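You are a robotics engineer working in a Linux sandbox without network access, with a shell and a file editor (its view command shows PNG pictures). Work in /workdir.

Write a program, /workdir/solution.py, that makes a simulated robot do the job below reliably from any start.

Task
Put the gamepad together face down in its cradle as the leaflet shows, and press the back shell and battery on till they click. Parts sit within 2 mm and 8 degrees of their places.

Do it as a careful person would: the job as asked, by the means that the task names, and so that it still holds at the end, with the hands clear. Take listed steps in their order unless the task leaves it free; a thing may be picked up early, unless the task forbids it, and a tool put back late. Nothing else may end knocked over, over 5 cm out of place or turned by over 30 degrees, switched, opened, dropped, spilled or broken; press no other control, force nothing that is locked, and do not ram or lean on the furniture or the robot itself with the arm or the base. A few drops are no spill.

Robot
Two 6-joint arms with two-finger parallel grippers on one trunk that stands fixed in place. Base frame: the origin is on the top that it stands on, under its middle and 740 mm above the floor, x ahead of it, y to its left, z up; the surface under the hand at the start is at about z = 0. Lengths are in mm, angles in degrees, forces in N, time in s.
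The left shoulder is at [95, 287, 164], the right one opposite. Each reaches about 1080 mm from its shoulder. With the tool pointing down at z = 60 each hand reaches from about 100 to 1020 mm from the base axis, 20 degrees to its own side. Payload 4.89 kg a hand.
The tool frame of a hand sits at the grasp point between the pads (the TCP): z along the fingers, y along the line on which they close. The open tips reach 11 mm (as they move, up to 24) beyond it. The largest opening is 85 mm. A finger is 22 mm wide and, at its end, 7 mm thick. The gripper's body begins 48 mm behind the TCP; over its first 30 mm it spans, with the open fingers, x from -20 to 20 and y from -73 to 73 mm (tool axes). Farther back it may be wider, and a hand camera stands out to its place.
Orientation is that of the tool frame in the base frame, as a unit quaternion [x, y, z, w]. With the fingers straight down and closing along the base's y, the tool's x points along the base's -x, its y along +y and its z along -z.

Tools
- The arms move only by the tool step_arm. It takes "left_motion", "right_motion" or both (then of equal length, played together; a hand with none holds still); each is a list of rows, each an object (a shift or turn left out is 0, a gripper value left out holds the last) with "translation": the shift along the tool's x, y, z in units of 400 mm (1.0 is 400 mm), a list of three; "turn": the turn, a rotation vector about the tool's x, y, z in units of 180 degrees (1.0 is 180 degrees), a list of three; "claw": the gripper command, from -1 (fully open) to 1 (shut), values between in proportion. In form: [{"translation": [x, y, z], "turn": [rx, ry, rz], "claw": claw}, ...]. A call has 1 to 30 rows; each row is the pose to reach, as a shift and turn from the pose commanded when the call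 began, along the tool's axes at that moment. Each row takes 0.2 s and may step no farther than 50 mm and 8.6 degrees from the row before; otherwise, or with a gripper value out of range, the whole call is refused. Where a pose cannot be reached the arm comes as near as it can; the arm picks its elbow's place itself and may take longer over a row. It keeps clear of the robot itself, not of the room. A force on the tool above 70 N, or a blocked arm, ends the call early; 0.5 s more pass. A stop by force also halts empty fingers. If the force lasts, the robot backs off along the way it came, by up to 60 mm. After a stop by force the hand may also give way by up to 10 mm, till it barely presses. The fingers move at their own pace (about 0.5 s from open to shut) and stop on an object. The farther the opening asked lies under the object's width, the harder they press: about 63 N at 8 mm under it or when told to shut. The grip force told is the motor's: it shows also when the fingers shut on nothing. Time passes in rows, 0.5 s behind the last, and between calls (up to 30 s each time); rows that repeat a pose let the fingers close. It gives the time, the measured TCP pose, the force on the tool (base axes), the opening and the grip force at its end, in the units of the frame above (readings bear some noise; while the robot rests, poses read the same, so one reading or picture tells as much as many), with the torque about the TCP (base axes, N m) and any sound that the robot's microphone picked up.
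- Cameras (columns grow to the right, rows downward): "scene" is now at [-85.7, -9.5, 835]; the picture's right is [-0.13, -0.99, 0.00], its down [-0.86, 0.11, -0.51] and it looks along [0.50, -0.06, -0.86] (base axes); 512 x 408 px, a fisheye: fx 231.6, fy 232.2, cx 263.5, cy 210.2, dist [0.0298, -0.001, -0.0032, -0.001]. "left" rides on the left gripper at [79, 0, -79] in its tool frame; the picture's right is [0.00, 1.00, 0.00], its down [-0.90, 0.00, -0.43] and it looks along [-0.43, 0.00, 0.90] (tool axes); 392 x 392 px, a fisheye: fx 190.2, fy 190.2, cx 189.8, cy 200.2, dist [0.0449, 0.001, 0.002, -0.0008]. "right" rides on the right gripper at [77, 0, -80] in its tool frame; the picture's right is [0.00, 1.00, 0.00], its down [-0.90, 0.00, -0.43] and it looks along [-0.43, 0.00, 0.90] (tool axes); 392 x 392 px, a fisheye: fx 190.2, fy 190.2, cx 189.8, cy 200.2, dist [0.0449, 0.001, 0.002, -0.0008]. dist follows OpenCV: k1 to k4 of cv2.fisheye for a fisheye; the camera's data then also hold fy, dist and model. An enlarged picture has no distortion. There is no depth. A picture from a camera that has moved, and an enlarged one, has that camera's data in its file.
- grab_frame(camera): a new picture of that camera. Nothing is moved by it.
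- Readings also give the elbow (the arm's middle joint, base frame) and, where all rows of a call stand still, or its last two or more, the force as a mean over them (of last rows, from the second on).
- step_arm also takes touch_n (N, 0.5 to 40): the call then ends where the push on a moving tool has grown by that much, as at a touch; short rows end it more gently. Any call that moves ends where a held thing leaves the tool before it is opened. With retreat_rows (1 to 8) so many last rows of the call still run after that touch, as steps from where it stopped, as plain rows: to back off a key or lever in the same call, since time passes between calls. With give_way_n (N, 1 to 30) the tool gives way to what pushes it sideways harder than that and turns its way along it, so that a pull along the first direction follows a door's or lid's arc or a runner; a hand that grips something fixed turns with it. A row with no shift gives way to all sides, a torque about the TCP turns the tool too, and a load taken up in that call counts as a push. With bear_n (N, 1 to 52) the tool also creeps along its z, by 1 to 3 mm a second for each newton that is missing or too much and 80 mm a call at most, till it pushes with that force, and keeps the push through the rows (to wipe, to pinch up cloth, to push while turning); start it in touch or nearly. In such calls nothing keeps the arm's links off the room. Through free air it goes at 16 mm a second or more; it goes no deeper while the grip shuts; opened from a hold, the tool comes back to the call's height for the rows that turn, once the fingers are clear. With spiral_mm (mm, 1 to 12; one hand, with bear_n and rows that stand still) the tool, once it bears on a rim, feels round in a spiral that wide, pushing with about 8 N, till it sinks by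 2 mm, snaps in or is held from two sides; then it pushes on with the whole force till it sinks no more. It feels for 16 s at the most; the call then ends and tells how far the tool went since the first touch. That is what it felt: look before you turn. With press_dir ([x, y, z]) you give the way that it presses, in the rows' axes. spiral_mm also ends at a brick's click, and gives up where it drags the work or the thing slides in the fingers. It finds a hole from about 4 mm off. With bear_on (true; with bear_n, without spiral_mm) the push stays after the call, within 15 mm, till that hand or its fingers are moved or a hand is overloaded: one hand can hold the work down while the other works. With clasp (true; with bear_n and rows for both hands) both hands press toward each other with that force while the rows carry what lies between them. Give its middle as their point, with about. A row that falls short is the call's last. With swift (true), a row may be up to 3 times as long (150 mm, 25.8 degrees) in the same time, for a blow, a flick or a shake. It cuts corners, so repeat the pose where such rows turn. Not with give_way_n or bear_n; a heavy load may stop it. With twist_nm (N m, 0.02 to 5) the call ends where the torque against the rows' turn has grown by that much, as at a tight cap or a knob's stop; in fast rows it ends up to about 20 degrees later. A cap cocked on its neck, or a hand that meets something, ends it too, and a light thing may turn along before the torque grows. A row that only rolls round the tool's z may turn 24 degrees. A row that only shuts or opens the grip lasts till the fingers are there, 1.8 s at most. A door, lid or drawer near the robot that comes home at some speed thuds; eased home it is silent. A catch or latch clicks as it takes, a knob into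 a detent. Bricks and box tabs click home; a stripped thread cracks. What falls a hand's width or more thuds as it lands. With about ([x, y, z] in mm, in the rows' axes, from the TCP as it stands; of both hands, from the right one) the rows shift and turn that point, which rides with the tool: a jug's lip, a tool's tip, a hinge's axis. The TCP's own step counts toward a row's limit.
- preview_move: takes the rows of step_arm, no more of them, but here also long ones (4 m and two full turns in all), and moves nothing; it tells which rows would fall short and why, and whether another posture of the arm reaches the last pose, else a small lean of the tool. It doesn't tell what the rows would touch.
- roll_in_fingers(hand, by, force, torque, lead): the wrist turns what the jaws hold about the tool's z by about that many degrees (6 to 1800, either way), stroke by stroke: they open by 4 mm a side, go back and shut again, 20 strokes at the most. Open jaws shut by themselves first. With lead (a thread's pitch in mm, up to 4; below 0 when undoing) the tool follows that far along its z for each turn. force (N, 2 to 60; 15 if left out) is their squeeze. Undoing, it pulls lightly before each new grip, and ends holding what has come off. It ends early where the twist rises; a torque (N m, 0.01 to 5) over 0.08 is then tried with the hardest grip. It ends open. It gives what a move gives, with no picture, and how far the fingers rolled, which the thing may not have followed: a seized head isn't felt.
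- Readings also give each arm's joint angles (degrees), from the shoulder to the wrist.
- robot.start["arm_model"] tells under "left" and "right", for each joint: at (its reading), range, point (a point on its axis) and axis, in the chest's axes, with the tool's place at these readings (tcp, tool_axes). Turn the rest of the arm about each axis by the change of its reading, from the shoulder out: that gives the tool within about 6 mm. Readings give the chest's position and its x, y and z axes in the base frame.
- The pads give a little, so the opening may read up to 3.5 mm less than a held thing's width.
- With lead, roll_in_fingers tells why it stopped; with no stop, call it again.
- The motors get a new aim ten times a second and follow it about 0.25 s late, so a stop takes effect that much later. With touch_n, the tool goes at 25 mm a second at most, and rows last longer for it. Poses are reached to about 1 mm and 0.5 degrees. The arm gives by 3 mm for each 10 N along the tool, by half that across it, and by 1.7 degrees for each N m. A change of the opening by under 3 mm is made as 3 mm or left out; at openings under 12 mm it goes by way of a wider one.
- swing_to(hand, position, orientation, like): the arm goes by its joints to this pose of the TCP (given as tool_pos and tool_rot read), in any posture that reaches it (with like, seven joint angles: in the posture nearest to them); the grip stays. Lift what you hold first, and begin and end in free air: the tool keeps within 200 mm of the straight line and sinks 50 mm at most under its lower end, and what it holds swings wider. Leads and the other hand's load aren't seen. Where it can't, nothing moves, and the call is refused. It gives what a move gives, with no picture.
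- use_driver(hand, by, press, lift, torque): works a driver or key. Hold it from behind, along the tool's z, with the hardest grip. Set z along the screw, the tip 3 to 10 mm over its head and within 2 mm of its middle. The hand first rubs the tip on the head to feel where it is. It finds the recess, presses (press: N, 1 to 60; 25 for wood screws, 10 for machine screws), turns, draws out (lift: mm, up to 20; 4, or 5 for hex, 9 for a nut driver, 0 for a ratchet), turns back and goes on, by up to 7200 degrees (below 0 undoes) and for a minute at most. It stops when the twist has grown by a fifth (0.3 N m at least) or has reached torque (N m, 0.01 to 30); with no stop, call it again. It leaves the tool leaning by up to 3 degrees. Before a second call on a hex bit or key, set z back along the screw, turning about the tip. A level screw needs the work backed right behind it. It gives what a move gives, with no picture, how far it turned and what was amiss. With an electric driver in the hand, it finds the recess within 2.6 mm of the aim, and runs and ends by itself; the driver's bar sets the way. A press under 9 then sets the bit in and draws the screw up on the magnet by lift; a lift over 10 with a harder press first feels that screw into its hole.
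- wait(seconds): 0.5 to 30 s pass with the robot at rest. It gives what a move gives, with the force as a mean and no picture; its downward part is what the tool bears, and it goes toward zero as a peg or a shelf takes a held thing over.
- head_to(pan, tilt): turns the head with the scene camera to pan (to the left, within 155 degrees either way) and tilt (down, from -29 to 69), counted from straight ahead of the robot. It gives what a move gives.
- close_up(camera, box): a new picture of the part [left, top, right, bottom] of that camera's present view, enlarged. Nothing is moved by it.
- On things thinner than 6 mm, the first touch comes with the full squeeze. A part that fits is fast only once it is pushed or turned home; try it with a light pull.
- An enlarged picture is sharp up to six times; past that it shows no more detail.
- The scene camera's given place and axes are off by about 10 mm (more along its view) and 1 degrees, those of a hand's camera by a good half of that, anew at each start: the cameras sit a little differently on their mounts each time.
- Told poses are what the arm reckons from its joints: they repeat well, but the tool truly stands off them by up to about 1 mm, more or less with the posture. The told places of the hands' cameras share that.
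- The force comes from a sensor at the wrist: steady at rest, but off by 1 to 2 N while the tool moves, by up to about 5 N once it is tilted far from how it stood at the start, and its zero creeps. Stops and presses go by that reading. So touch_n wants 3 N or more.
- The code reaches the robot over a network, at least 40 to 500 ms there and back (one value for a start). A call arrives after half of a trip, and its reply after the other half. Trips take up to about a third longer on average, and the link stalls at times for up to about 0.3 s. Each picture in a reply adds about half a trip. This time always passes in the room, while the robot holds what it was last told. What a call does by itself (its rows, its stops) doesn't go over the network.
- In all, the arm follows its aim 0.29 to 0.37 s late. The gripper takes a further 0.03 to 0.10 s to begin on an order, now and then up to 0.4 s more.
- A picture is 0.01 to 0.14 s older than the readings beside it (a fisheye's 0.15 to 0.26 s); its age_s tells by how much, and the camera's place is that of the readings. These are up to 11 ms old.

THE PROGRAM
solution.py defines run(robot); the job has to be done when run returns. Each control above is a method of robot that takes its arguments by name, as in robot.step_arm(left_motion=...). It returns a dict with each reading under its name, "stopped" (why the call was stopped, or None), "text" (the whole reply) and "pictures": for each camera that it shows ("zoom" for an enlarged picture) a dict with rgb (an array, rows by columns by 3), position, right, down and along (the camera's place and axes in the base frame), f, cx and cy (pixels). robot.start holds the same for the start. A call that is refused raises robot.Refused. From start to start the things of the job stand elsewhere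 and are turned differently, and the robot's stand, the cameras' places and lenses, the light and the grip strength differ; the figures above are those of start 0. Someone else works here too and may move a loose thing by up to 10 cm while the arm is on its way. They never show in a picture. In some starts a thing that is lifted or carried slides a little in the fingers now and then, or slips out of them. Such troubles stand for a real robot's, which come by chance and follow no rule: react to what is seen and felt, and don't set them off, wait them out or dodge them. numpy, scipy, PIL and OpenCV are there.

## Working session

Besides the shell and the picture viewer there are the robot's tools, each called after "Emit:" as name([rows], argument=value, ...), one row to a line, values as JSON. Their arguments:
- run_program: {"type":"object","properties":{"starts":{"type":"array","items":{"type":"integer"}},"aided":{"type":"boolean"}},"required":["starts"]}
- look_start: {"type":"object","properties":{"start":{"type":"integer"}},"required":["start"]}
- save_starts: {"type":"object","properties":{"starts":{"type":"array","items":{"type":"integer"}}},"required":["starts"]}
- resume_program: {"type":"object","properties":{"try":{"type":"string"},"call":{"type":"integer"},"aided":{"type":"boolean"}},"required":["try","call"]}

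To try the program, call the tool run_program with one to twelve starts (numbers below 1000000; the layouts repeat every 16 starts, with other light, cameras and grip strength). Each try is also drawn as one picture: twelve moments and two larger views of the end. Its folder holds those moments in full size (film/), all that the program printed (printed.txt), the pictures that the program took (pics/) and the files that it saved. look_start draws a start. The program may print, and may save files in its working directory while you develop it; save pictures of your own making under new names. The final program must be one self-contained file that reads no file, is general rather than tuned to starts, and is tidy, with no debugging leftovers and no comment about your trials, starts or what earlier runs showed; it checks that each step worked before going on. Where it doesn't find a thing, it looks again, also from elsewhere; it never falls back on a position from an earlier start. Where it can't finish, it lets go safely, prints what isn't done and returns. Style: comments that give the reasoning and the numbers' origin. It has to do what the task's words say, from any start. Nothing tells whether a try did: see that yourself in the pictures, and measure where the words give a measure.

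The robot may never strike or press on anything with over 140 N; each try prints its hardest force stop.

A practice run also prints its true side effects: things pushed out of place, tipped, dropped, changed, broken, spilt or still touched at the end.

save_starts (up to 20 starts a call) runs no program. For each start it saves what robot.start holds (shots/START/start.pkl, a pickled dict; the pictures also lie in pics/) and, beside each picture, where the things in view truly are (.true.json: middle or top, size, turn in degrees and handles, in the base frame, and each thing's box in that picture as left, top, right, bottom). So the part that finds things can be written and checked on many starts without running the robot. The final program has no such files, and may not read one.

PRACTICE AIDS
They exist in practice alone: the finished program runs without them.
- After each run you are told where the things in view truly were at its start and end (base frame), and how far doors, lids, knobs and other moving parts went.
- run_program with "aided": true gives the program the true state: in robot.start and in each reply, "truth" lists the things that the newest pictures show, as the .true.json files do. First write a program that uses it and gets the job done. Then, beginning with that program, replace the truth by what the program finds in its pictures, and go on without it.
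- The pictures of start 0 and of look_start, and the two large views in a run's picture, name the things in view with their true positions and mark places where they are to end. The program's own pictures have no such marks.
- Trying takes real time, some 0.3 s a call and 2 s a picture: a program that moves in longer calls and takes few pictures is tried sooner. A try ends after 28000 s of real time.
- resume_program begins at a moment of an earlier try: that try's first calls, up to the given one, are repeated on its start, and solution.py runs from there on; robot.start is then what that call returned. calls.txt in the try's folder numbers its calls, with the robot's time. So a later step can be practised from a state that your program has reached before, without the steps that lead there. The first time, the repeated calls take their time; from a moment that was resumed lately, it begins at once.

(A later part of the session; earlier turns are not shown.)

```bash
cd /workdir && for s in 9 10 13; do echo "--- $s"; grep -n -A200 '===== contact pad' runs/027_start$s/log.txt | cut -c1-230 | head -110; done
```

```text
--- 9
181:[1347] ===== contact pad t 866.3
182-[1359] examine contact pad [ 228. -209.   19.] -> [228.31, -209.55, 19.19] y89.9 t0.1 support 0.69 inside 0.89 score 1.05
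183-[1359]   share 0.84 sunk 0.00
184-[1361] chose cost 5.1 w 42 lean 0/0 yaw -0/-180 refused 0 [ 3.  -0.  19.3]
185-[1363] again [-0.12 -0.06 -0.29] turn 0.1 tilt 0.2 support 0.71 share 0.87 in 0.86
186-[1366] down [-0.52 -0.28 -0.13] 0.32 [0.2 0.2 0.2] None
187-[1369] closed 39.2 4.1 [-0.2 -0.1  0.5]
188-[1383] held [-0.54  0.22  0.04] [0.1 0.1 0.1] support 0.48 share 0.61
189-[1383] gamepad [-0.73 -0.15 -0.12] [-0.06 -0.03  0.04] support 0.43 share 0.59
190-[1385] begin [-0.29 -0.35 -0.13] [ 0.   -0.28 -0.25] [ 0.7  0.  -0.5]
191-[1394] lower to 4.8: [ 0.01 -0.25  5.55] [-0.4 -0.4  1.8] None
192-[1418] gamepad [-0.12 -0.41  0.11] [-0.06  0.01  0.09] support 0.48 share 0.64
193-[1419] CHECK contact pad [ 0.15 -0.48 -0.08] [0.1 0.1 0.7] support 0.66 share 0.83 raised 0.66
194:[1419] ===== contact pad t 912.4
195-[1426] examine contact pad [ 228. -143.   19.] -> [227.64, -144.95, 18.88] y-0.1 t0.2 support 0.70 inside 0.91 score 1.04
196-[1426]   share 0.83 sunk 0.00
197-[1430] chose cost 5.1 w 42 lean 0/0 yaw 180/-180 refused 0 [ 3.   0.  19.3]
198-[1433] again [ 0.29 -0.2   0.05] turn 0.3 tilt 0.1 support 0.74 share 0.87 in 0.90
199-[1435] down [ 0.11  0.05 -0.18] 0.37 [ 0.3  0.4 -0.3] None
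200-[1439] closed 38.8 4.6 [0.2 0.5 1.1]
201-[1446] held [-0.19  0.3   0.03] [-0.2  0.1  0.1] support 0.44 share 0.57
202-[1446] gamepad [ 0.25 -0.02  0.01] [0.02 0.08 0.14] support 0.44 share 0.60
203-[1449] begin [-0.12  0.27  0.11] [ 0.02 -0.01  0.02] [ 0.5  0.  -0.5]
204-[1458] lower to 4.7: [-0.12  0.37  5.25] [-0.1  0.1  2.2] None
205-[1469] gamepad [ 0.06 -0.54 -0.07] [ 0.01  0.07 -0.03] support 0.51 share 0.65
206-[1469] CHECK contact pad [0.06 0.02 0.4 ] [-0.  0. -0.] support 0.63 share 0.83 raised 0.62
207-[1469] ===== circuit board t 950.8
208-[1486] examine circuit board [ 301. -189.   20.] -> [299.79, -209.75, 20.1] y-0.0 t0.7 support 0.54 inside 0.85 score 0.88
209-[1486]   share 0.77 sunk 0.00
210-[1492] chose cost 3.1 w 40 lean 1/0 yaw -90/-90 refused 0 [18.  -0.  17.7]
211-[1498] again [ 0.33 -0.68 -0.95] turn 0.6 tilt 0.1 support 0.69 share 0.88 in 0.78
212-[1501] down [-0.14  0.43 -0.21] 0.36 [0.1 0.1 0. ] None
213-[1504] closed 40.0 16.9 [ 0.4  0.3 -0.2]
214-[1512] held [ 0.02 -0.01 -0.09] [-0.  -0.3 -0.2] support 0.62 share 0.81
215-[1512] gamepad [ 0.41 -0.09  0.32] [0.03 0.07 0.02] support 0.64 share 0.75
216-[1515] begin [ 0.03 -0.14  0.13] [0.11 0.09 0.11] [ 0.7 -0.3 -0.1]
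217-[1518] lower to 0.5: [-0.17  0.06  0.83] [-0.1  0.3  0.1] None
218-[1522] gamepad [0.37 0.3  0.01] [0.15 0.04 0.05] support 0.60 share 0.72
219-[1523] CHECK circuit board [-0.38  0.21  0.14] [-0.3 -0.8  0.1] support 0.63 share 0.80 raised 0.64
220-[1523] ===== back shell t 1005.1
221-[1536] examine back shell [ 394. -210.   19.] -> [395.06, -210.15, 8.82] y-0.2 t0.3 support 0.62 inside 0.88 score 0.96
222-[1536]   share 0.78 sunk 0.00
223-[1538] chose cost 1.4 w 56 lean 0/0 yaw -90/-90 refused 0 [ -0.  -11.   15.4]
224-[1541] again [-0.02 -0.08  0.01] turn 0.3 tilt 0.1 support 0.64 share 0.78 in 0.96
225-[1544] down [ 0.01  0.   -0.29] 0.26 [ 0.5  0.  -0.3] None
226-[1547] closed 56.0 29.9 [-0.3 -0.2  1.5]
227-[1555] held [-0.    0.29 -0.11] [-0.3  0.2 -0.3] support 0.50 share 0.61
228-[1555] gamepad [0.54 0.23 0.28] [-0.13  0.04  0.08] support 0.76 share 0.86
229-[1558] begin [-0.03  0.13 -0.29] [0.1  0.02 0.14] [ 0.3 -0.1 -0.6]
230-[1568] lower to -1.0: [0.17 0.23 0.31] [ 0.  -0.1  0.9] stopped in row 14 (right hand): the force on the tool change
231-[1576] CHECK back shell [0.04 0.88 1.85] [ 0.5  0.1 -0.3] support 0.55 share 0.64 raised 0.57
232-[1595] press 13.0 [-0.07  0.38 -1.57] [-2.2 -2.7 13.1] None head pan, tilt: [37.3, 65.9]
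233-[1606] press 26.0 [ 0.13  0.48 -1.97] [-4.5 -5.4 26.5] None head pan, tilt: [37.3, 65.9]
234-[1616] press 39.0 [-0.07  0.48 -2.97] [-7.4 -8.7 39.9] None heard: snap
235-[1627] press 52.0 [ 0.03  0.58 -3.07] [ -9.4 -10.8  50.6] None head pan, tilt: [37.3, 65.9]
236-[1634] TROUBLE the right arm fell short of its aim
237-[1653] examine back shell [256. -10.  42.] -> [255.6, -9.2, 32.51] y-0.1 t0.1 support 0.60 inside 0.94 score 0.97
238-[1653]   share 0.81 sunk 0.09
239-[1679] press 13.0 [ 0.63  0.38 -2.87] [-2.  -2.9 13.1] None head pan, tilt: [37.3, 65.9]
240-[1692] press 26.0 [ 0.53  0.48 -2.67] [-4.3 -5.4 26.4] None head pan, tilt: [37.3, 65.9]
241-[1704] press 39.0 [ 0.53  0.58 -2.77] [-4.7 -6.2 39.1] None head pan, tilt: [37.3, 65.9]
242-[1716] press 52.0 [ 0.63  0.68 -2.87] [-6.7 -8.3 50.7] None head pan, tilt: [37.3, 65.9]
243-[1724] TROUBLE the right arm fell short of its aim
244-[1743] examine back shell [256.  -9.  42.] -> [255.53, -9.13, 32.32] y-0.1 t0.2 support 0.60 inside 0.95 score 0.96
245-[1743]   share 0.84 sunk 0.10
246-[1772] press 13.0 [ 0.23  0.08 -2.77] [-2.3 -3.  13.4] None head pan, tilt: [37.3, 65.9]
247-[1787] press 26.0 [ 0.33  0.28 -3.07] [-4.5 -5.7 26.4] None head pan, tilt: [37.3, 65.9]
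248-[1800] press 39.0 [ 0.43  0.38 -3.17] [-6.8 -8.2 37.6] None head pan, tilt: [37.3, 65.9]
249-[1813] press 52.0 [ 0.43  0.48 -3.27] [-7.1 -9.1 52.7] None head pan, tilt: [37.3, 65.9]
250-[1821] TROUBLE the right arm fell short of its aim
251-[1840] examine back shell [256.  -9.  41.] -> [255.91, -8.88, 32.25] y-0.1 t0.1 support 0.60 inside 0.94 score 0.97
252-[1840]   share 0.82 sunk 0.11
253-[1848] chose cost 1.4 w 56 lean 0/0 yaw -90/-90 refused 0 [ -0.  -11.   18.4]
254-[1851] again [-0.13 -0.46  0.01] turn 0.1 tilt 0.0 support 0.62 share 0.76 in 0.98
255-[1853] down [0.18 0.31 0.21] 0.43 [ 0.9  0.2 -0.4] None
256-[1858] closed 56.0 29.4 [ 0.9  0.2 -0.3]
257-[1876] held [ 0.18  0.28 -0.15] [-0.7  0.  -0.4] support 0.56 share 0.68
258-[1876] gamepad [0.53 0.7  0.09] [-0.39  0.04  0.26] support 0.81 share 0.89
259-[1886] begin [ 0.17 -0.24  0.18] [-0.12  0.06 -0.03] [ 0.6 -0.2 -1.7]
260-[1898] lower to -1.0: [ 0.47  0.06 -0.32] [-0.3 -0.4  1.9] None
261-[1905] CHECK back shell [0.97 1.97 5.78] [ 0.9 -2.1 -0.6] support 0.45 share 0.56 raised 0.45
262-[1925] press 6.0 [ 0.11  0.62 -4.  ] [-1.  -1.4  5.3] None head pan, tilt: [37.3, 65.9]
263-[1936] CHECK back shell [-0.37  2.11  2.34] [ 0.3 -0.2 -0.1] support 0.47 share 0.61 raised 0.47
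264-[1957] press 6.0 [ 0.41 -0.38 -2.1 ] [-1.1 -1.3  5.6] None head pan, tilt: [37.3, 65.9]
265-[1966] CHECK back shell [-0.25  1.81  2.41] [ 0.3 -0.3 -0.1] support 0.47 share 0.61 raised 0.47
266-[1984] examine back shell [256.  -9.  41.] -> [254.83, -9.14, 30.45] y-1.2 t2.1 support 0.43 inside 0.93 score 0.77
267-[1984]   share 0.58 sunk 0.19
268-[1992] chose cost 3.3 w 56 lean 2/0 yaw -91/-90 refused 0 [ -0.  -11.   18.4]
269-[1994] again [ 1.26 -0.76  1.58] turn 2.4 tilt 0.1 support 0.62 share 0.76 in 0.99
270-[1998] down [0.13 0.37 0.17] 0.10 [ 0.4  0.  -0.3] None
271-[2006] closed 56.0 29.1 [ 0.2 -0.1 -0.2]
272-[2029] held [ 0.37  0.5  -0.09] [-0.3  0.4 -0.1] support 0.53 share 0.62
273-[2029] gamepad [0. 0. 0.] [-0.39  0.04  0.26] support 0.00 share 0.00
274-[2029] TROUBLE the gamepad does not show in the cradle
275-[2056] END 1255.1 (249.786165, 1.982577, 279944)
--- 10
190:[1007] ===== contact pad t 709.0
191-[1022] examine contact pad [ 227. -145.   19.] -> [227.96, -145.22, 18.82] y90.0 t0.2 support 0.59 inside 0.95 score 0.75
192-[1022]   share 0.80 sunk 0.00
193-[1025] chose cost 5.1 w 42 lean 0/0 yaw -180/0 refused 0 [-3.   0.  19.3]
194-[1028] again [ 0.04 -0.09  0.52] turn 0.2 tilt 0.1 support 0.73 share 0.87 in 0.91
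195-[1032] down [ 0.23 -0.31  0.24] 0.22 [ 0.7 -0.5  0.5] None
196-[1036] closed 37.6 8.0 [ 0.4 -0.7  0.4]
197-[1036] hold 37.6 8.0
198-[1036] TROUBLE the contact pad is not held as meant
199-[1058] examine contact pad [ 228. -145.   12.] -> [227.86, -145.35, 19.13] y90.0 t0.3 support 0.57 inside 0.94 score 0.73
200-[1058]   share 0.81 sunk 0.00
201-[1060] chose cost 5.1 w 42 lean 0/0 yaw -90/0 refused 0 [-3.   0.  19.3]
202-[1063] again [0.41 0.07 0.38] turn 0.3 tilt 0.1 support 0.73 share 0.87 in 0.91
203-[1067] down [-0.03 -0.22  0.3 ] 0.29 [0.9 0.1 0.2] None
204-[1071] closed 38.0 6.4 [ 0.8 -0.3  0.4]
205-[1071] hold 38.0 6.4
206-[1071] TROUBLE the contact pad is not held as meant
207-[1102] examine contact pad [ 228. -145.   12.] -> [227.93, -145.52, 19.01] y90.1 t0.4 support 0.60 inside 0.95 score 0.81
208-[1102]   share 0.81 sunk 0.00
209-[1105] chose cost 5.1 w 42 lean 0/0 yaw -90/0 refused 0 [-3.   0.  19.3]
210-[1108] again [0.24 0.39 0.47] turn 0.3 tilt 0.1 support 0.73 share 0.87 in 0.91
211-[1111] down [ 0.11  0.1  -0.03] 0.22 [0.8 0.1 0.2] None
212-[1114] closed 38.8 4.6 [ 1.  -0.1  0.4]
213-[1123] held [0.15 0.37 0.05] [0.2 0.5 0.1] support 0.39 share 0.54
214-[1124] gamepad [ 0.08  0.59 -0.12] [-0.1  -0.17  0.58] support 0.50 share 0.65
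215-[1126] begin [-0.06  0.38  0.19] [-0.29 -0.17  0.09] [ 0.4 -0.1  0.3]
216-[1134] lower to 4.8: [-0.16  0.28  5.15] [0.2 0.  1. ] None
217-[1142] gamepad [-0.09 -0.24 -0.05] [-0.1  -0.23  0.53] support 0.50 share 0.65
218-[1142] CHECK contact pad [ 0.03 -0.17  0.36] [-0.1  0.3  0.1] support 0.63 share 0.83 raised 0.63
219:[1142] ===== contact pad t 819.0
220-[1148] examine contact pad [ 227. -211.   19.] -> [228.24, -209.98, 19.24] y90.0 t0.2 support 0.61 inside 0.91 score 0.97
221-[1149]   share 0.80 sunk 0.00
222-[1150] chose cost 5.1 w 42 lean 0/0 yaw 0/-179 refused 0 [ 3.  -0.  19.3]
223-[1153] again [-0.08  0.06 -0.06] turn 0.3 tilt 0.2 support 0.73 share 0.88 in 0.90
224-[1155] down [-0.08 -0.33 -0.33] 0.28 [ 0.8 -0.1  0.1] None
225-[1158] closed 38.8 4.2 [0.4 0.  0.4]
226-[1170] held [0.03 0.3  0.02] [ 0.1 -0.1  0.2] support 0.46 share 0.60
227-[1170] gamepad [-0.25 -0.34  0.2 ] [-0.02 -0.1   0.66] support 0.44 share 0.60
228-[1172] begin [0.31 0.12 0.04] [ 0.02 -0.22  0.03] [ 0.8 -0.2  0. ]
229-[1178] lower to 4.5: [ 0.41 -0.08  4.51] [ 0.  -0.3  0.5] None
230-[1186] gamepad [ 0.11 -0.13 -0.04] [ 0.   -0.03  0.59] support 0.49 share 0.64
231-[1186] CHECK contact pad [0.12 0.17 0.06] [ 0.   0.1 -0.4] support 0.64 share 0.83 raised 0.64
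232-[1186] ===== circuit board t 857.9
233-[1196] examine circuit board [ 300. -211.   20.] -> [300.27, -210.35, 19.77] y-0.0 t0.2 support 0.59 inside 0.84 score 0.92
234-[1196]   share 0.78 sunk 0.00
235-[1198] chose cost 3.1 w 40 lean 0/1 yaw 90/91 refused 0 [18.  -0.  17.7]
236-[1201] again [-0.53  0.46 -0.28] turn 0.3 tilt 0.1 support 0.67 share 0.84 in 0.61
237-[1203] down [ 0.03 -0.07  0.12] 0.25 [0.6 0.1 0.5] None
238-[1206] closed 40.0 17.1 [0.7 0.  0.4]
239-[1213] held [-0.64  0.19 -0.06] [ 0.   0.  -0.2] support 0.56 share 0.72
240-[1213] gamepad [-0.1   0.62 -0.26] [ 0.01 -0.06  0.56] support 0.64 share 0.76
241-[1215] begin [-0.27 -0.    0.39] [-0.05  0.07  0.09] [ 0.5 -0.2  0.4]
242-[1224] lower to 0.5: [-0.37 -0.2   0.69] [ 0.5 -0.1 -0.1] None
243-[1229] gamepad [ 0.11 -0.27 -0.03] [-0.08 -0.08  0.46] support 0.60 share 0.72
244-[1230] CHECK circuit board [-0.41 -0.17 -0.13] [-0.  -0.9 -0. ] support 0.59 share 0.75 raised 0.59
245-[1230] ===== back shell t 896.9
246-[1241] examine back shell [ 395. -210.   19.] -> [395.01, -210.38, 9.5] y0.0 t0.3 support 0.59 inside 0.92 score 0.93
247-[1241]   share 0.78 sunk 0.00
248-[1243] chose cost 1.6 w 56 lean 0/3 yaw 90/90 refused 0 [ 0.  11.  15.4]
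249-[1246] again [-0.12  0.3   0.08] turn 0.3 tilt 0.5 support 0.60 share 0.76 in 0.94
250-[1249] down [ 0.06 -0.31  0.14] 0.12 [ 0.7 -0.6  0.7] None
251-[1253] closed 56.0 33.5 [ 0.5 -0.1  0.2]
252-[1261] held [ 0.11  0.4  -0.  ] [-0.1 -0.1  0.1] support 0.50 share 0.64
253-[1261] gamepad [-0.08 -0.21  0.03] [-0.02 -0.07  0.42] support 0.71 share 0.84
254-[1263] begin [ 0.3   0.29 -0.41] [ 0.11  0.13 -0.09] [0.2 0.1 0. ]
255-[1273] lower to -1.0: [0.1  0.19 1.49] [ 0.7 -0.2  1.3] stopped in row 13 (right hand): the force on the tool change
256-[1278] CHECK back shell [0.64 0.28 1.34] [-0.1 -0.5 -0. ] support 0.61 share 0.77 raised 0.61
257-[1297] press 13.0 [ 0.41  0.19 -1.13] [-1.8 -2.4 13.2] None head pan, tilt: [-9.8, 59.2]
258-[1307] press 26.0 [ 0.41  0.49 -1.43] [-4.2 -5.3 24.8] None head pan, tilt: [-9.8, 59.2]
259-[1318] press 39.0 [ 0.31  0.29 -2.93] [-7.  -8.6 37.8] None heard: snap
260-[1329] press 52.0 [ 0.41  0.39 -3.03] [ -9.6 -11.8  53.6] None head pan, tilt: [-9.8, 59.2]
261-[1337] TROUBLE the right arm fell short of its aim
262-[1354] examine back shell [255. -10.  43.] -> [255.62, -9.53, 32.42] y0.4 t0.1 support 0.57 inside 0.94 score 0.86
263-[1354]   share 0.78 sunk 0.10
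264-[1377] press 13.0 [ 0.51 -0.41 -2.23] [-1.7 -2.9 13.3] None head pan, tilt: [-9.8, 59.2]
265-[1388] press 26.0 [ 0.41 -0.01 -2.53] [-4.2 -6.2 27.8] None head pan, tilt: [-9.8, 59.2]
266-[1398] press 39.0 [ 0.51  0.09 -2.63] [-6.7 -9.  41. ] None head pan, tilt: [-9.8, 59.2]
267-[1409] press 52.0 [ 0.51  0.19 -2.73] [ -8.6 -11.   51.6] None head pan, tilt: [-9.8, 59.2]
268-[1417] TROUBLE the right arm fell short of its aim
269-[1437] examine back shell [256. -10.  41.] -> [255.83, -9.33, 32.28] y0.3 t0.1 support 0.58 inside 0.94 score 0.89
270-[1437]   share 0.79 sunk 0.09
271-[1463] press 13.0 [ 0.51  0.19 -2.03] [-1.7 -0.3 12.8] None head pan, tilt: [-9.8, 59.2]
272-[1475] press 26.0 [ 0.51  0.29 -2.23] [-3.7 -2.5 24.9] None head pan, tilt: [-9.8, 59.2]
273-[1486] press 39.0 [ 0.61  0.39 -2.63] [-7.  -5.8 40.7] None head pan, tilt: [-9.8, 59.2]
274-[1497] press 52.0 [ 0.71  0.49 -2.73] [-8.5 -7.8 51.3] None head pan, tilt: [-9.8, 59.2]
275-[1504] TROUBLE the right arm fell short of its aim
276-[1522] examine back shell [256.  -9.  41.] -> [255.97, -9.31, 32.67] y0.3 t0.2 support 0.58 inside 0.94 score 0.90
277-[1522]   share 0.80 sunk 0.11
278-[1546] press 13.0 [-0.19  0.09 -2.43] [-1.9 -3.3 13.6] None head pan, tilt: [-9.8, 59.2]
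279-[1559] press 26.0 [ 0.01  0.49 -2.53] [-4.6 -6.7 27.5] None head pan, tilt: [-9.8, 59.2]
280-[1572] press 39.0 [ 0.01  0.59 -2.63] [-6.6 -8.8 38.5] None head pan, tilt: [-9.8, 59.2]
281-[1583] press 52.0 [ 0.11  0.69 -2.73] [ -8.9 -11.4  51.6] None head pan, tilt: [-9.8, 59.2]
282-[1592] TROUBLE the right arm fell short of its aim
283-[1609] examine back shell [256.  -9.  42.] -> [256.1, -9.45, 32.49] y0.2 t0.1 support 0.55 inside 0.94 score 0.84
284-[1609]   share 0.78 sunk 0.11
285-[1635] press 13.0 [ 0.21  0.09 -2.33] [-1.5 -2.6 12. ] None head pan, tilt: [-9.8, 59.2]
286-[1646] press 26.0 [ 0.21  0.19 -2.53] [-3.5 -5.4 25.2] None head pan, tilt: [-9.8, 59.2]
287-[1659] press 39.0 [ 0.41 -0.11 -2.63] [-6.2 -8.  38.4] None head pan, tilt: [-9.8, 59.2]
288-[1671] press 52.0 [ 0.51 -0.01 -2.73] [ -8.6 -10.5  51.6] None head pan, tilt: [-9.8, 59.2]
289-[1679] TROUBLE the right arm fell short of its aim
290-[1696] examine back shell [256.  -9.  41.] -> [256.35, -9.53, 32.53] y0.3 t0.2 support 0.55 inside 0.94 score 0.84
291-[1696]   share 0.78 sunk 0.11
292-[1719] press 13.0 [ 0.41  0.49 -2.13] [-1.9 -3.2 13.6] None head pan, tilt: [-9.8, 59.2]
293-[1732] press 26.0 [ 0.21  0.49 -2.33] [-4.7 -6.6 27.8] None head pan, tilt: [-9.8, 59.2]
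294-[1746] press 39.0 [ 0.31  0.59 -2.43] [-6.4 -9.  38.5] None head pan, tilt: [-9.8, 59.2]
295-[1758] press 52.0 [ 0.41  0.69 -2.53] [ -8.7 -11.2  51.9] None head pan, tilt: [-9.8, 59.2]
296-[1767] TROUBLE the right arm fell short of its aim
297-[1768] END 1125.3 (204.323856, 1.739227, 280524)
--- 13
174:[1080] ===== contact pad t 776.8
175-[1094] examine contact pad [ 225. -146.   19.] -> [227.91, -145.12, 19.12] y-0.1 t0.6 support 0.63 inside 0.95 score 0.72
176-[1095]   share 0.78 sunk 0.00
177-[1097] chose cost 5.1 w 42 lean 1/0 yaw 180/180 refused 0 [ 3.   0.  19.3]
178-[1100] again [0.29 0.05 0.66] turn 0.5 tilt 0.2 support 0.73 share 0.87 in 0.91
179-[1104] down [ 0.16 -0.19 -0.24] 0.41 [-0.2  0.   0.1] None
180-[1108] closed 37.9 8.3 [-0.4  0.2  0.4]
181-[1108] hold 37.9 8.3
182-[1108] TROUBLE the contact pad is not held as meant
183-[1123] examine contact pad [ 228. -145.   12.] -> [227.96, -145.35, 19.66] y90.1 t0.3 support 0.56 inside 0.95 score 0.67
184-[1123]   share 0.81 sunk 0.00
185-[1125] chose cost 5.1 w 42 lean 0/0 yaw -90/180 refused 0 [ 3.   0.  19.3]
186-[1127] again [ 0.26 -0.14  0.2 ] turn 0.3 tilt 0.1 support 0.75 share 0.88 in 0.92
187-[1130] down [ 0.23 -0.21  0.24] 0.33 [-0.4 -0.2  0. ] None
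188-[1133] closed 38.9 5.6 [-0.4  0.2  1.1]
189-[1150] held [ 0.64 -0.21  0.07] [0.2 0.8 0.3] support 0.47 share 0.58
190-[1150] gamepad [-0.08  0.36  0.12] [-0.14 -0.07 -0.11] support 0.39 share 0.54
191-[1152] begin [-0.15  0.15 -0.58] [-0.04  0.04  0.14] [-0.1  0.1  0.2]
192-[1159] lower to 5.3: [-0.25  0.15  5.5 ] [ 0.2 -0.1  0.8] None
193-[1166] gamepad [ 0.19 -0.06  0.17] [-0.17 -0.04  0.02] support 0.46 share 0.61
194-[1166] CHECK contact pad [ 0.28 -0.22 -0.08] [0.  0.  0.1] support 0.65 share 0.83 raised 0.67
195:[1166] ===== contact pad t 850.8
196-[1172] examine contact pad [ 228. -210.   19.] -> [228.12, -209.97, 19.56] y90.0 t0.5 support 0.54 inside 0.96 score 0.66
197-[1172]   share 0.82 sunk 0.00
198-[1174] chose cost 5.1 w 42 lean 1/0 yaw 180/-180 refused 0 [ 3.   0.  19.3]
199-[1177] again [-0.02  0.07  0.25] turn 0.4 tilt 0.3 support 0.75 share 0.88 in 0.93
200-[1179] down [ 0.27 -0.13  0.09] 0.41 [-0.2 -0.1  0. ] None
201-[1183] closed 38.9 5.4 [-0.1  0.   0.3]
202-[1191] held [ 0.1  -0.03  0.04] [ 0.   0.5 -0.1] support 0.44 share 0.56
203-[1191] gamepad [-0.12 -0.03 -0.49] [-0.16 -0.02  0.11] support 0.43 share 0.59
204-[1193] begin [-0.03 -0.16 -0.14] [-0.1  -0.18 -0.07] [-0.2 -0.1  0.1]
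205-[1197] lower to 5.2: [-0.13 -0.16  5.27] [-0.1 -0.1 -0.1] None
206-[1201] gamepad [ 0.01  0.07 -0.16] [-0.14 -0.02  0.03] support 0.47 share 0.61
207-[1202] CHECK contact pad [ 0.04 -0.22  0.32] [-0.  -0.1 -0. ] support 0.66 share 0.87 raised 0.65
208-[1202] ===== circuit board t 885.4
209-[1219] examine circuit board [ 301. -188.   20.] -> [300.24, -210.14, 20.12] y-0.1 t0.9 support 0.57 inside 0.84 score 0.90
210-[1219]   share 0.74 sunk 0.00
211-[1225] chose cost 3.1 w 40 lean 1/0 yaw 90/90 refused 0 [18.  -0.  17.7]
212-[1228] again [ 0.1   0.5  -0.31] turn 0.8 tilt 0.4 support 0.67 share 0.84 in 0.60
213-[1231] down [ 0.47  0.09 -0.03] 0.34 [-0.2 -0.1  0.5] None
214-[1234] closed 40.0 16.3 [-0.1 -0.3  0.4]
215-[1242] held [-0.15 -0.32  0.07] [0.1 0.1 0.1] support 0.56 share 0.73
216-[1242] gamepad [0.73 0.18 0.61] [-0.16 -0.02 -0.04] support 0.61 share 0.73
217-[1244] begin [-0.31  0.13 -0.07] [-0.12 -0.26 -0.08] [-0.1 -0.1 -0.2]
218-[1254] lower to -1.0: [-0.21  0.03 -0.37] [-0.1 -0.1  1.7] None
219-[1266] gamepad [-0.09  0.26  0.15] [-0.47 -0.04 -0.09] support 0.56 share 0.68
220-[1266] CHECK circuit board [-0.3  -0.04  0.48] [ 0.3  0.3 -0. ] support 0.56 share 0.73 raised 0.56
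221-[1266] ===== back shell t 935.0
222-[1278] examine back shell [ 395. -211.   19.] -> [395.26, -210.48, 9.84] y-0.1 t0.4 support 0.56 inside 0.92 score 0.91
223-[1278]   share 0.78 sunk 0.00
224-[1280] chose cost 1.4 w 56 lean 0/0 yaw 90/90 refused 0 [ 0.  11.  15.4]
225-[1283] again [0.34 0.43 0.13] turn 0.2 tilt 0.3 support 0.58 share 0.73 in 0.93
226-[1285] down [-0.33  0.23  0.06] 0.18 [ 0.3 -0.1  0. ] None
227-[1288] closed 55.9 36.5 [ 0.3 -0.4 -0.1]
228-[1295] held [-0.2  -0.09  0.06] [-0.1 -0.8 -0.1] support 0.52 share 0.69
229-[1296] gamepad [ 1.26 -0.25  0.56] [-0.26 -0.05  0.2 ] support 0.61 share 0.73
230-[1298] begin [-0.21  0.05  0.22] [ 0.26 -0.15 -0.2 ] [ 0.2 -0.3 -0.1]
231-[1310] lower to -1.0: [-0.11  0.25  0.52] [-0.4 -0.3  0.8] stopped in row 14 (right hand): the force on the tool change
232-[1317] CHECK back shell [ 0.75 -0.41  0.73] [-1.1  0.2 -0.3] support 0.42 share 0.61 raised 0.46
233-[1334] press 13.0 [ 0.14 -0.47 -2.52] [-1.7 -2.6 13. ] None head pan, tilt: [16.6, 63.5]
234-[1343] press 26.0 [ 0.44 -0.17 -3.02] [-4.4 -5.2 25.2] None head pan, tilt: [16.6, 63.5]
235-[1352] press 39.0 [ 0.04 -0.67 -4.12] [-7.  -7.7 37.8] None heard: snap
236-[1361] press 52.0 [ 0.14 -0.57 -4.22] [-9.2 -9.8 50.8] None head pan, tilt: [16.6, 63.5]
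237-[1368] TROUBLE the right arm fell short of its aim
238-[1385] examine back shell [256.  -9.  44.] -> [256.15, -9.54, 32.77] y0.0 t0.5 support 0.57 inside 0.94 score 0.88
239-[1385]   share 0.81 sunk 0.09
240-[1408] press 13.0 [ 0.24  0.43 -3.72] [-1.9 -3.  11.4] None head pan, tilt: [16.6, 63.5]
241-[1418] press 26.0 [ 0.24  0.43 -3.92] [-4.5 -6.3 25.1] None head pan, tilt: [16.6, 63.5]
242-[1427] press 39.0 [ 0.34  0.73 -4.32] [-6.7 -9.  38. ] None head pan, tilt: [16.6, 63.5]
243-[1435] press 52.0 [ 0.34  0.83 -4.42] [ -9.3 -11.6  51.2] None head pan, tilt: [16.6, 63.5]
244-[1442] TROUBLE the right arm fell short of its aim
245-[1460] examine back shell [256.  -9.  42.] -> [256.24, -9.5, 32.65] y0.0 t0.4 support 0.58 inside 0.94 score 0.93
246-[1460]   share 0.81 sunk 0.10
247-[1485] press 13.0 [ 0.34 -0.37 -3.62] [-2.1 -2.8 11.7] None head pan, tilt: [16.6, 63.5]
248-[1495] press 26.0 [ 0.34 -0.37 -3.82] [-4.7 -5.8 24.6] None head pan, tilt: [16.6, 63.5]
249-[1505] press 39.0 [ 0.34 -0.37 -4.12] [-7.1 -8.5 38.1] None head pan, tilt: [16.6, 63.5]
250-[1514] press 52.0 [ 0.34 -0.27 -4.22] [ -9.  -11.2  51.3] None head pan, tilt: [16.6, 63.5]
251-[1521] TROUBLE the right arm fell short of its aim
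252-[1539] examine back shell [256.  -9.  42.] -> [256.56, -9.0, 32.62] y0.0 t0.3 support 0.58 inside 0.95 score 0.87
253-[1539]   share 0.79 sunk 0.10
254-[1564] press 13.0 [ 0.64  0.53 -3.72] [-2.4 -3.1 11.6] None head pan, tilt: [16.6, 63.5]
255-[1576] press 26.0 [ 0.64  0.53 -3.92] [-4.5 -5.6 24.4] None head pan, tilt: [16.6, 63.5]
256-[1586] press 39.0 [ 0.74  0.63 -4.22] [-7.4 -8.7 38. ] None head pan, tilt: [16.6, 63.5]
257-[1595] press 52.0 [ 0.74  0.73 -4.32] [-10.1 -12.   54. ] None head pan, tilt: [16.6, 63.5]
258-[1602] TROUBLE the right arm fell short of its aim
259-[1621] examine back shell [257.  -9.  42.] -> [256.49, -8.83, 32.84] y0.1 t0.4 support 0.58 inside 0.95 score 0.88
260-[1621]   share 0.80 sunk 0.09
261-[1648] press 13.0 [ 0.14  0.33 -3.82] [-2.3 -3.1 11.1] None head pan, tilt: [16.6, 63.5]
262-[1659] press 26.0 [ 0.14  0.33 -4.02] [-4.6 -6.1 24.4] None head pan, tilt: [16.6, 63.5]
263-[1670] press 39.0 [ 0.34  0.53 -4.32] [-7.1 -8.7 37.8] None head pan, tilt: [16.6, 63.5]
264-[1679] press 52.0 [ 0.44  0.63 -4.42] [ -9.5 -11.4  50.8] None head pan, tilt: [16.6, 63.5]
265-[1686] TROUBLE the right arm fell short of its aim
266-[1703] examine back shell [257.  -9.  42.] -> [256.91, -8.64, 33.02] y0.0 t0.3 support 0.60 inside 0.94 score 0.92
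267-[1703]   share 0.82 sunk 0.12
268-[1732] press 13.0 [ 0.14 -0.17 -3.92] [-2.7 -3.3 14. ] None head pan, tilt: [16.6, 63.5]
269-[1744] press 26.0 [ 0.14 -0.07 -4.02] [-4.9 -5.7 24.7] None head pan, tilt: [16.6, 63.5]
270-[1756] press 39.0 [ 0.04 -0.17 -4.22] [-7.4 -8.4 37.6] None head pan, tilt: [16.6, 63.5]
271-[1767] press 52.0 [ 0.04 -0.07 -4.32] [ -9.9 -11.8  53.8] None head pan, tilt: [16.6, 63.5]
272-[1777] TROUBLE the right arm fell short of its aim
273-[1778] END 1167.8 (257.531259, 1.844808, 282340)
```

View /workdir/runs/027_start10/film.png

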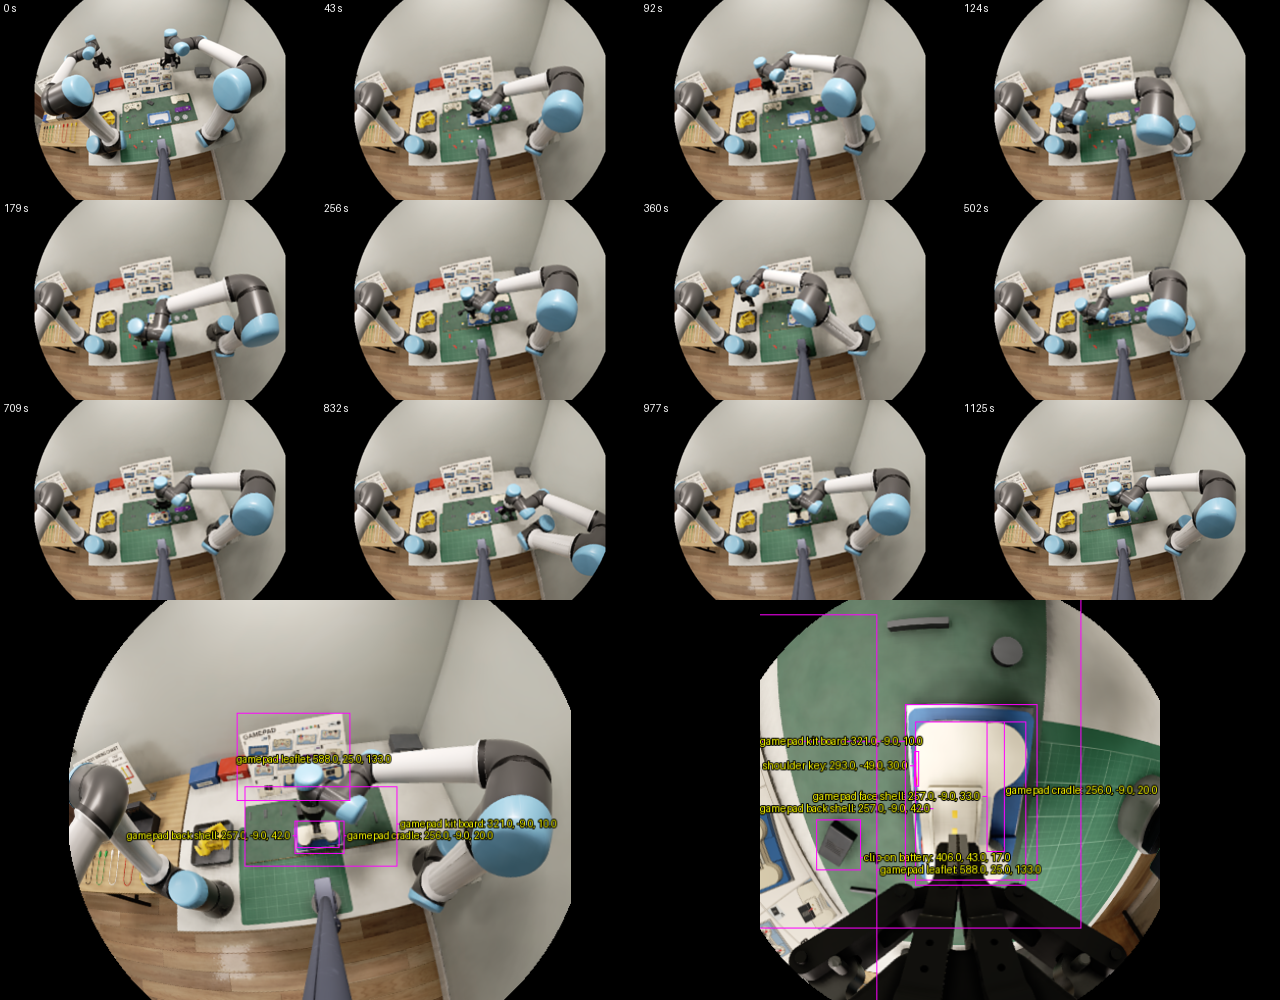

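```bash
cd /workdir && echo "--- 0"; grep -n -A45 '===== contact pad' runs/027_start0/log.txt | cut -c1-200 | head -60; echo '--- 7'; tail -32 runs/027_start7/log.txt | cut -c1-200; echo '--- 8'; tail -22 runs/027_start8/log.txt | cut -c1-200
```

```text
--- 0
194:[1127] ===== contact pad t 807.9
195-[1138] examine contact pad [ 227. -148.   19.] -> [227.49, -144.99, 19.23] y90.0 t0.4 support 0.47 inside 0.89 score 0.82
196-[1138]   share 0.65 sunk 0.00
197-[1140] chose cost 5.1 w 42 lean 0/0 yaw 90/180 refused 0 [ 3.  -0.  19.3]
198-[1143] again [ 0.16  0.25 -0.08] turn 0.2 tilt 0.2 support 0.68 share 0.86 in 0.91
199-[1145] down [-0.01  0.02 -0.16] 0.10 [ 0.  -0.4  0.2] None
200-[1148] closed 38.7 3.8 [ 0.  -0.1  0.4]
201-[1158] held [-0.11  0.43  0.04] [ 0.3 -0.1  0. ] support 0.45 share 0.60
202-[1158] gamepad [-0.57  0.2   0.19] [-0.22 -0.09 -0.07] support 0.37 share 0.52
203-[1160] begin [0.2  0.23 0.19] [-0.11 -0.02 -0.07] [-0.2  0.2 -0.1]
204-[1169] lower to 4.9: [0.1  0.53 5.07] [0.2 1.1 1.9] None
205-[1178] gamepad [-0.13 -0.6  -0.13] [-0.2   0.05 -0.16] support 0.39 share 0.52
206-[1178] CHECK contact pad [ 0.24 -0.34  0.29] [-0.5  2.1 -2.8] support 0.11 share 0.14 raised 0.14
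207-[1187] examine contact pad [261.  37.  40.] -> [266.38, 37.62, 37.55] y27.4 t10.1 support 0.26 inside 0.99 score 0.48
208-[1187]   share 0.48 sunk 0.00
209-[1191] TROUBLE there is no way to grip the contact pad
210-[1205] examine contact pad [266.  38.  38.] -> [266.21, 37.46, 37.07] y27.7 t10.2 support 0.31 inside 0.99 score 0.54
211-[1205]   share 0.47 sunk 0.00
212-[1208] TROUBLE there is no way to grip the contact pad
213-[1221] examine contact pad [266.  37.  38.] -> [266.45, 37.68, 36.87] y27.5 t10.4 support 0.30 inside 0.99 score 0.53
214-[1222]   share 0.48 sunk 0.00
215-[1225] TROUBLE there is no way to grip the contact pad
216-[1239] examine contact pad [266.  38.  37.] -> [266.41, 37.62, 37.19] y27.8 t10.1 support 0.30 inside 0.99 score 0.53
217-[1239]   share 0.48 sunk 0.00
218-[1243] TROUBLE there is no way to grip the contact pad
219-[1257] examine contact pad [266.  38.  38.] -> [266.26, 37.67, 37.07] y27.5 t10.1 support 0.31 inside 0.99 score 0.54
220-[1257]   share 0.47 sunk 0.00
221-[1260] TROUBLE there is no way to grip the contact pad
222-[1264] END 924.6 (233.455973, 1.788005, 255292)
--- 7
[ 879] examine shoulder key [ 10. 119.   5.] -> [10.21, 119.44, -1.08] y174.8 t0.5 support 0.49 inside 0.83 score 0.82
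[ 879]   share 0.77 sunk 0.00
[ 885] chose cost 5.3 w 36 lean 16/16 yaw -5/180 refused 2 [ 0.6 -0.  25.5]
[ 888] again [ 0.22 -0.33 -0.13] turn 0.0 tilt 0.0 support 0.62 share 0.87 in 0.92
[ 891] down [0.24 0.06 0.14] 0.24 [-0.8 -1.5 -0.2] None
[ 893] closed 36.0 20.1 [-0.3 -1.  -0.4]
[ 907] held [0.   0.1  0.15] [-0.1  0.6 -0.1] support 0.67 share 0.78
[ 907] gamepad [ 0.1  -0.11 -0.31] [-0.06  0.09  0.08] support 0.45 share 0.64
[ 910] begin [-0.13  0.18  0.35] [-0.13  0.06 -0.17] [-1.1  0.   0.1]
[ 919] lower to 1.4: [-0.23  0.08  1.45] [ 0.1 -0.2  0.1] None
[ 926] gamepad [0.22 0.28 0.12] [-0.04  0.12  0.04] support 0.42 share 0.59
[ 926] CHECK shoulder key [ 0.16 -0.16  0.37] [ 0.4 -4.7 -0.2] support 0.66 share 0.84 raised 0.70
[ 926] ===== shoulder key t 676.1
[ 937] examine shoulder key [171. 119.   6.] -> [170.76, 113.59, 5.18] y-27.7 t90.7 support 0.52 inside 0.87 score 0.87
[ 937]   share 0.78 sunk 0.00
[ 939] TROUBLE there is no way to grip the shoulder key
[ 953] examine shoulder key [172. 118.   5.] -> [170.79, 113.35, 5.55] y-0.9 t89.5 support 0.50 inside 0.87 score 0.85
[ 953]   share 0.75 sunk 0.00
[ 955] TROUBLE there is no way to grip the shoulder key
[ 970] examine shoulder key [172. 118.   6.] -> [172.67, 123.17, 5.06] y-16.3 t89.8 support 0.53 inside 0.88 score 0.88
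[ 970]   share 0.76 sunk 0.00
[ 972] TROUBLE there is no way to grip the shoulder key
[ 986] examine shoulder key [172. 118.   5.] -> [170.78, 113.63, 4.88] y-3.8 t89.6 support 0.48 inside 0.88 score 0.83
[ 986]   share 0.74 sunk 0.00
[ 988] TROUBLE there is no way to grip the shoulder key
[1002] examine shoulder key [172. 118.   5.] -> [170.84, 113.42, 5.23] y-12.3 t90.0 support 0.54 inside 0.88 score 0.89
[1002]   share 0.78 sunk 0.00
[1004] TROUBLE there is no way to grip the shoulder key
[1019] examine shoulder key [172. 118.   5.] -> [172.53, 123.38, 5.11] y-16.6 t89.7 support 0.51 inside 0.87 score 0.85
[1019]   share 0.74 sunk 0.00
[1021] TROUBLE there is no way to grip the shoulder key
[1025] END 753.3 (160.885424, 1.366749, 247504)
--- 8
[ 945] gamepad [ 0.05 -0.05  0.22] [-0.04 -0.12 -0.2 ] support 0.43 share 0.59
[ 945] CHECK shoulder key [-0.26 -0.51  0.35] [ 0.1 -1.5 -0. ] support 0.66 share 0.89 raised 0.66
[ 945] ===== shoulder key t 656.5
[ 956] examine shoulder key [320. 354.   5.] -> [320.43, 353.92, -0.61] y-118.7 t0.3 support 0.51 inside 0.79 score 0.83
[ 956]   share 0.73 sunk 0.00
[ 959] TROUBLE there is no way to grip the shoulder key
[ 973] examine shoulder key [320. 354.   4.] -> [320.35, 353.86, 0.04] y-118.6 t0.3 support 0.55 inside 0.79 score 0.87
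[ 973]   share 0.73 sunk 0.00
[ 975] TROUBLE there is no way to grip the shoulder key
[ 989] examine shoulder key [320. 354.   5.] -> [320.44, 354.0, -0.44] y-118.7 t0.4 support 0.53 inside 0.80 score 0.85
[ 989]   share 0.73 sunk 0.00
[ 992] TROUBLE there is no way to grip the shoulder key
[1006] examine shoulder key [320. 354.   5.] -> [320.56, 354.21, -1.05] y-118.7 t0.2 support 0.46 inside 0.80 score 0.78
[1006]   share 0.71 sunk 0.00
[1009] TROUBLE there is no way to grip the shoulder key
[1026] examine shoulder key [321. 354.   4.] -> [320.33, 353.92, -0.48] y-118.7 t0.2 support 0.54 inside 0.80 score 0.87
[1026]   share 0.73 sunk 0.00
[1029] TROUBLE there is no way to grip the shoulder key
[1044] examine shoulder key [320. 354.   4.] -> [320.52, 353.99, -0.17] y-118.7 t0.4 support 0.51 inside 0.80 score 0.83
[1044]   share 0.73 sunk 0.00
[1047] TROUBLE there is no way to grip the shoulder key
[1052] END 733.7 (166.5879, 1.385819, 258832)
```

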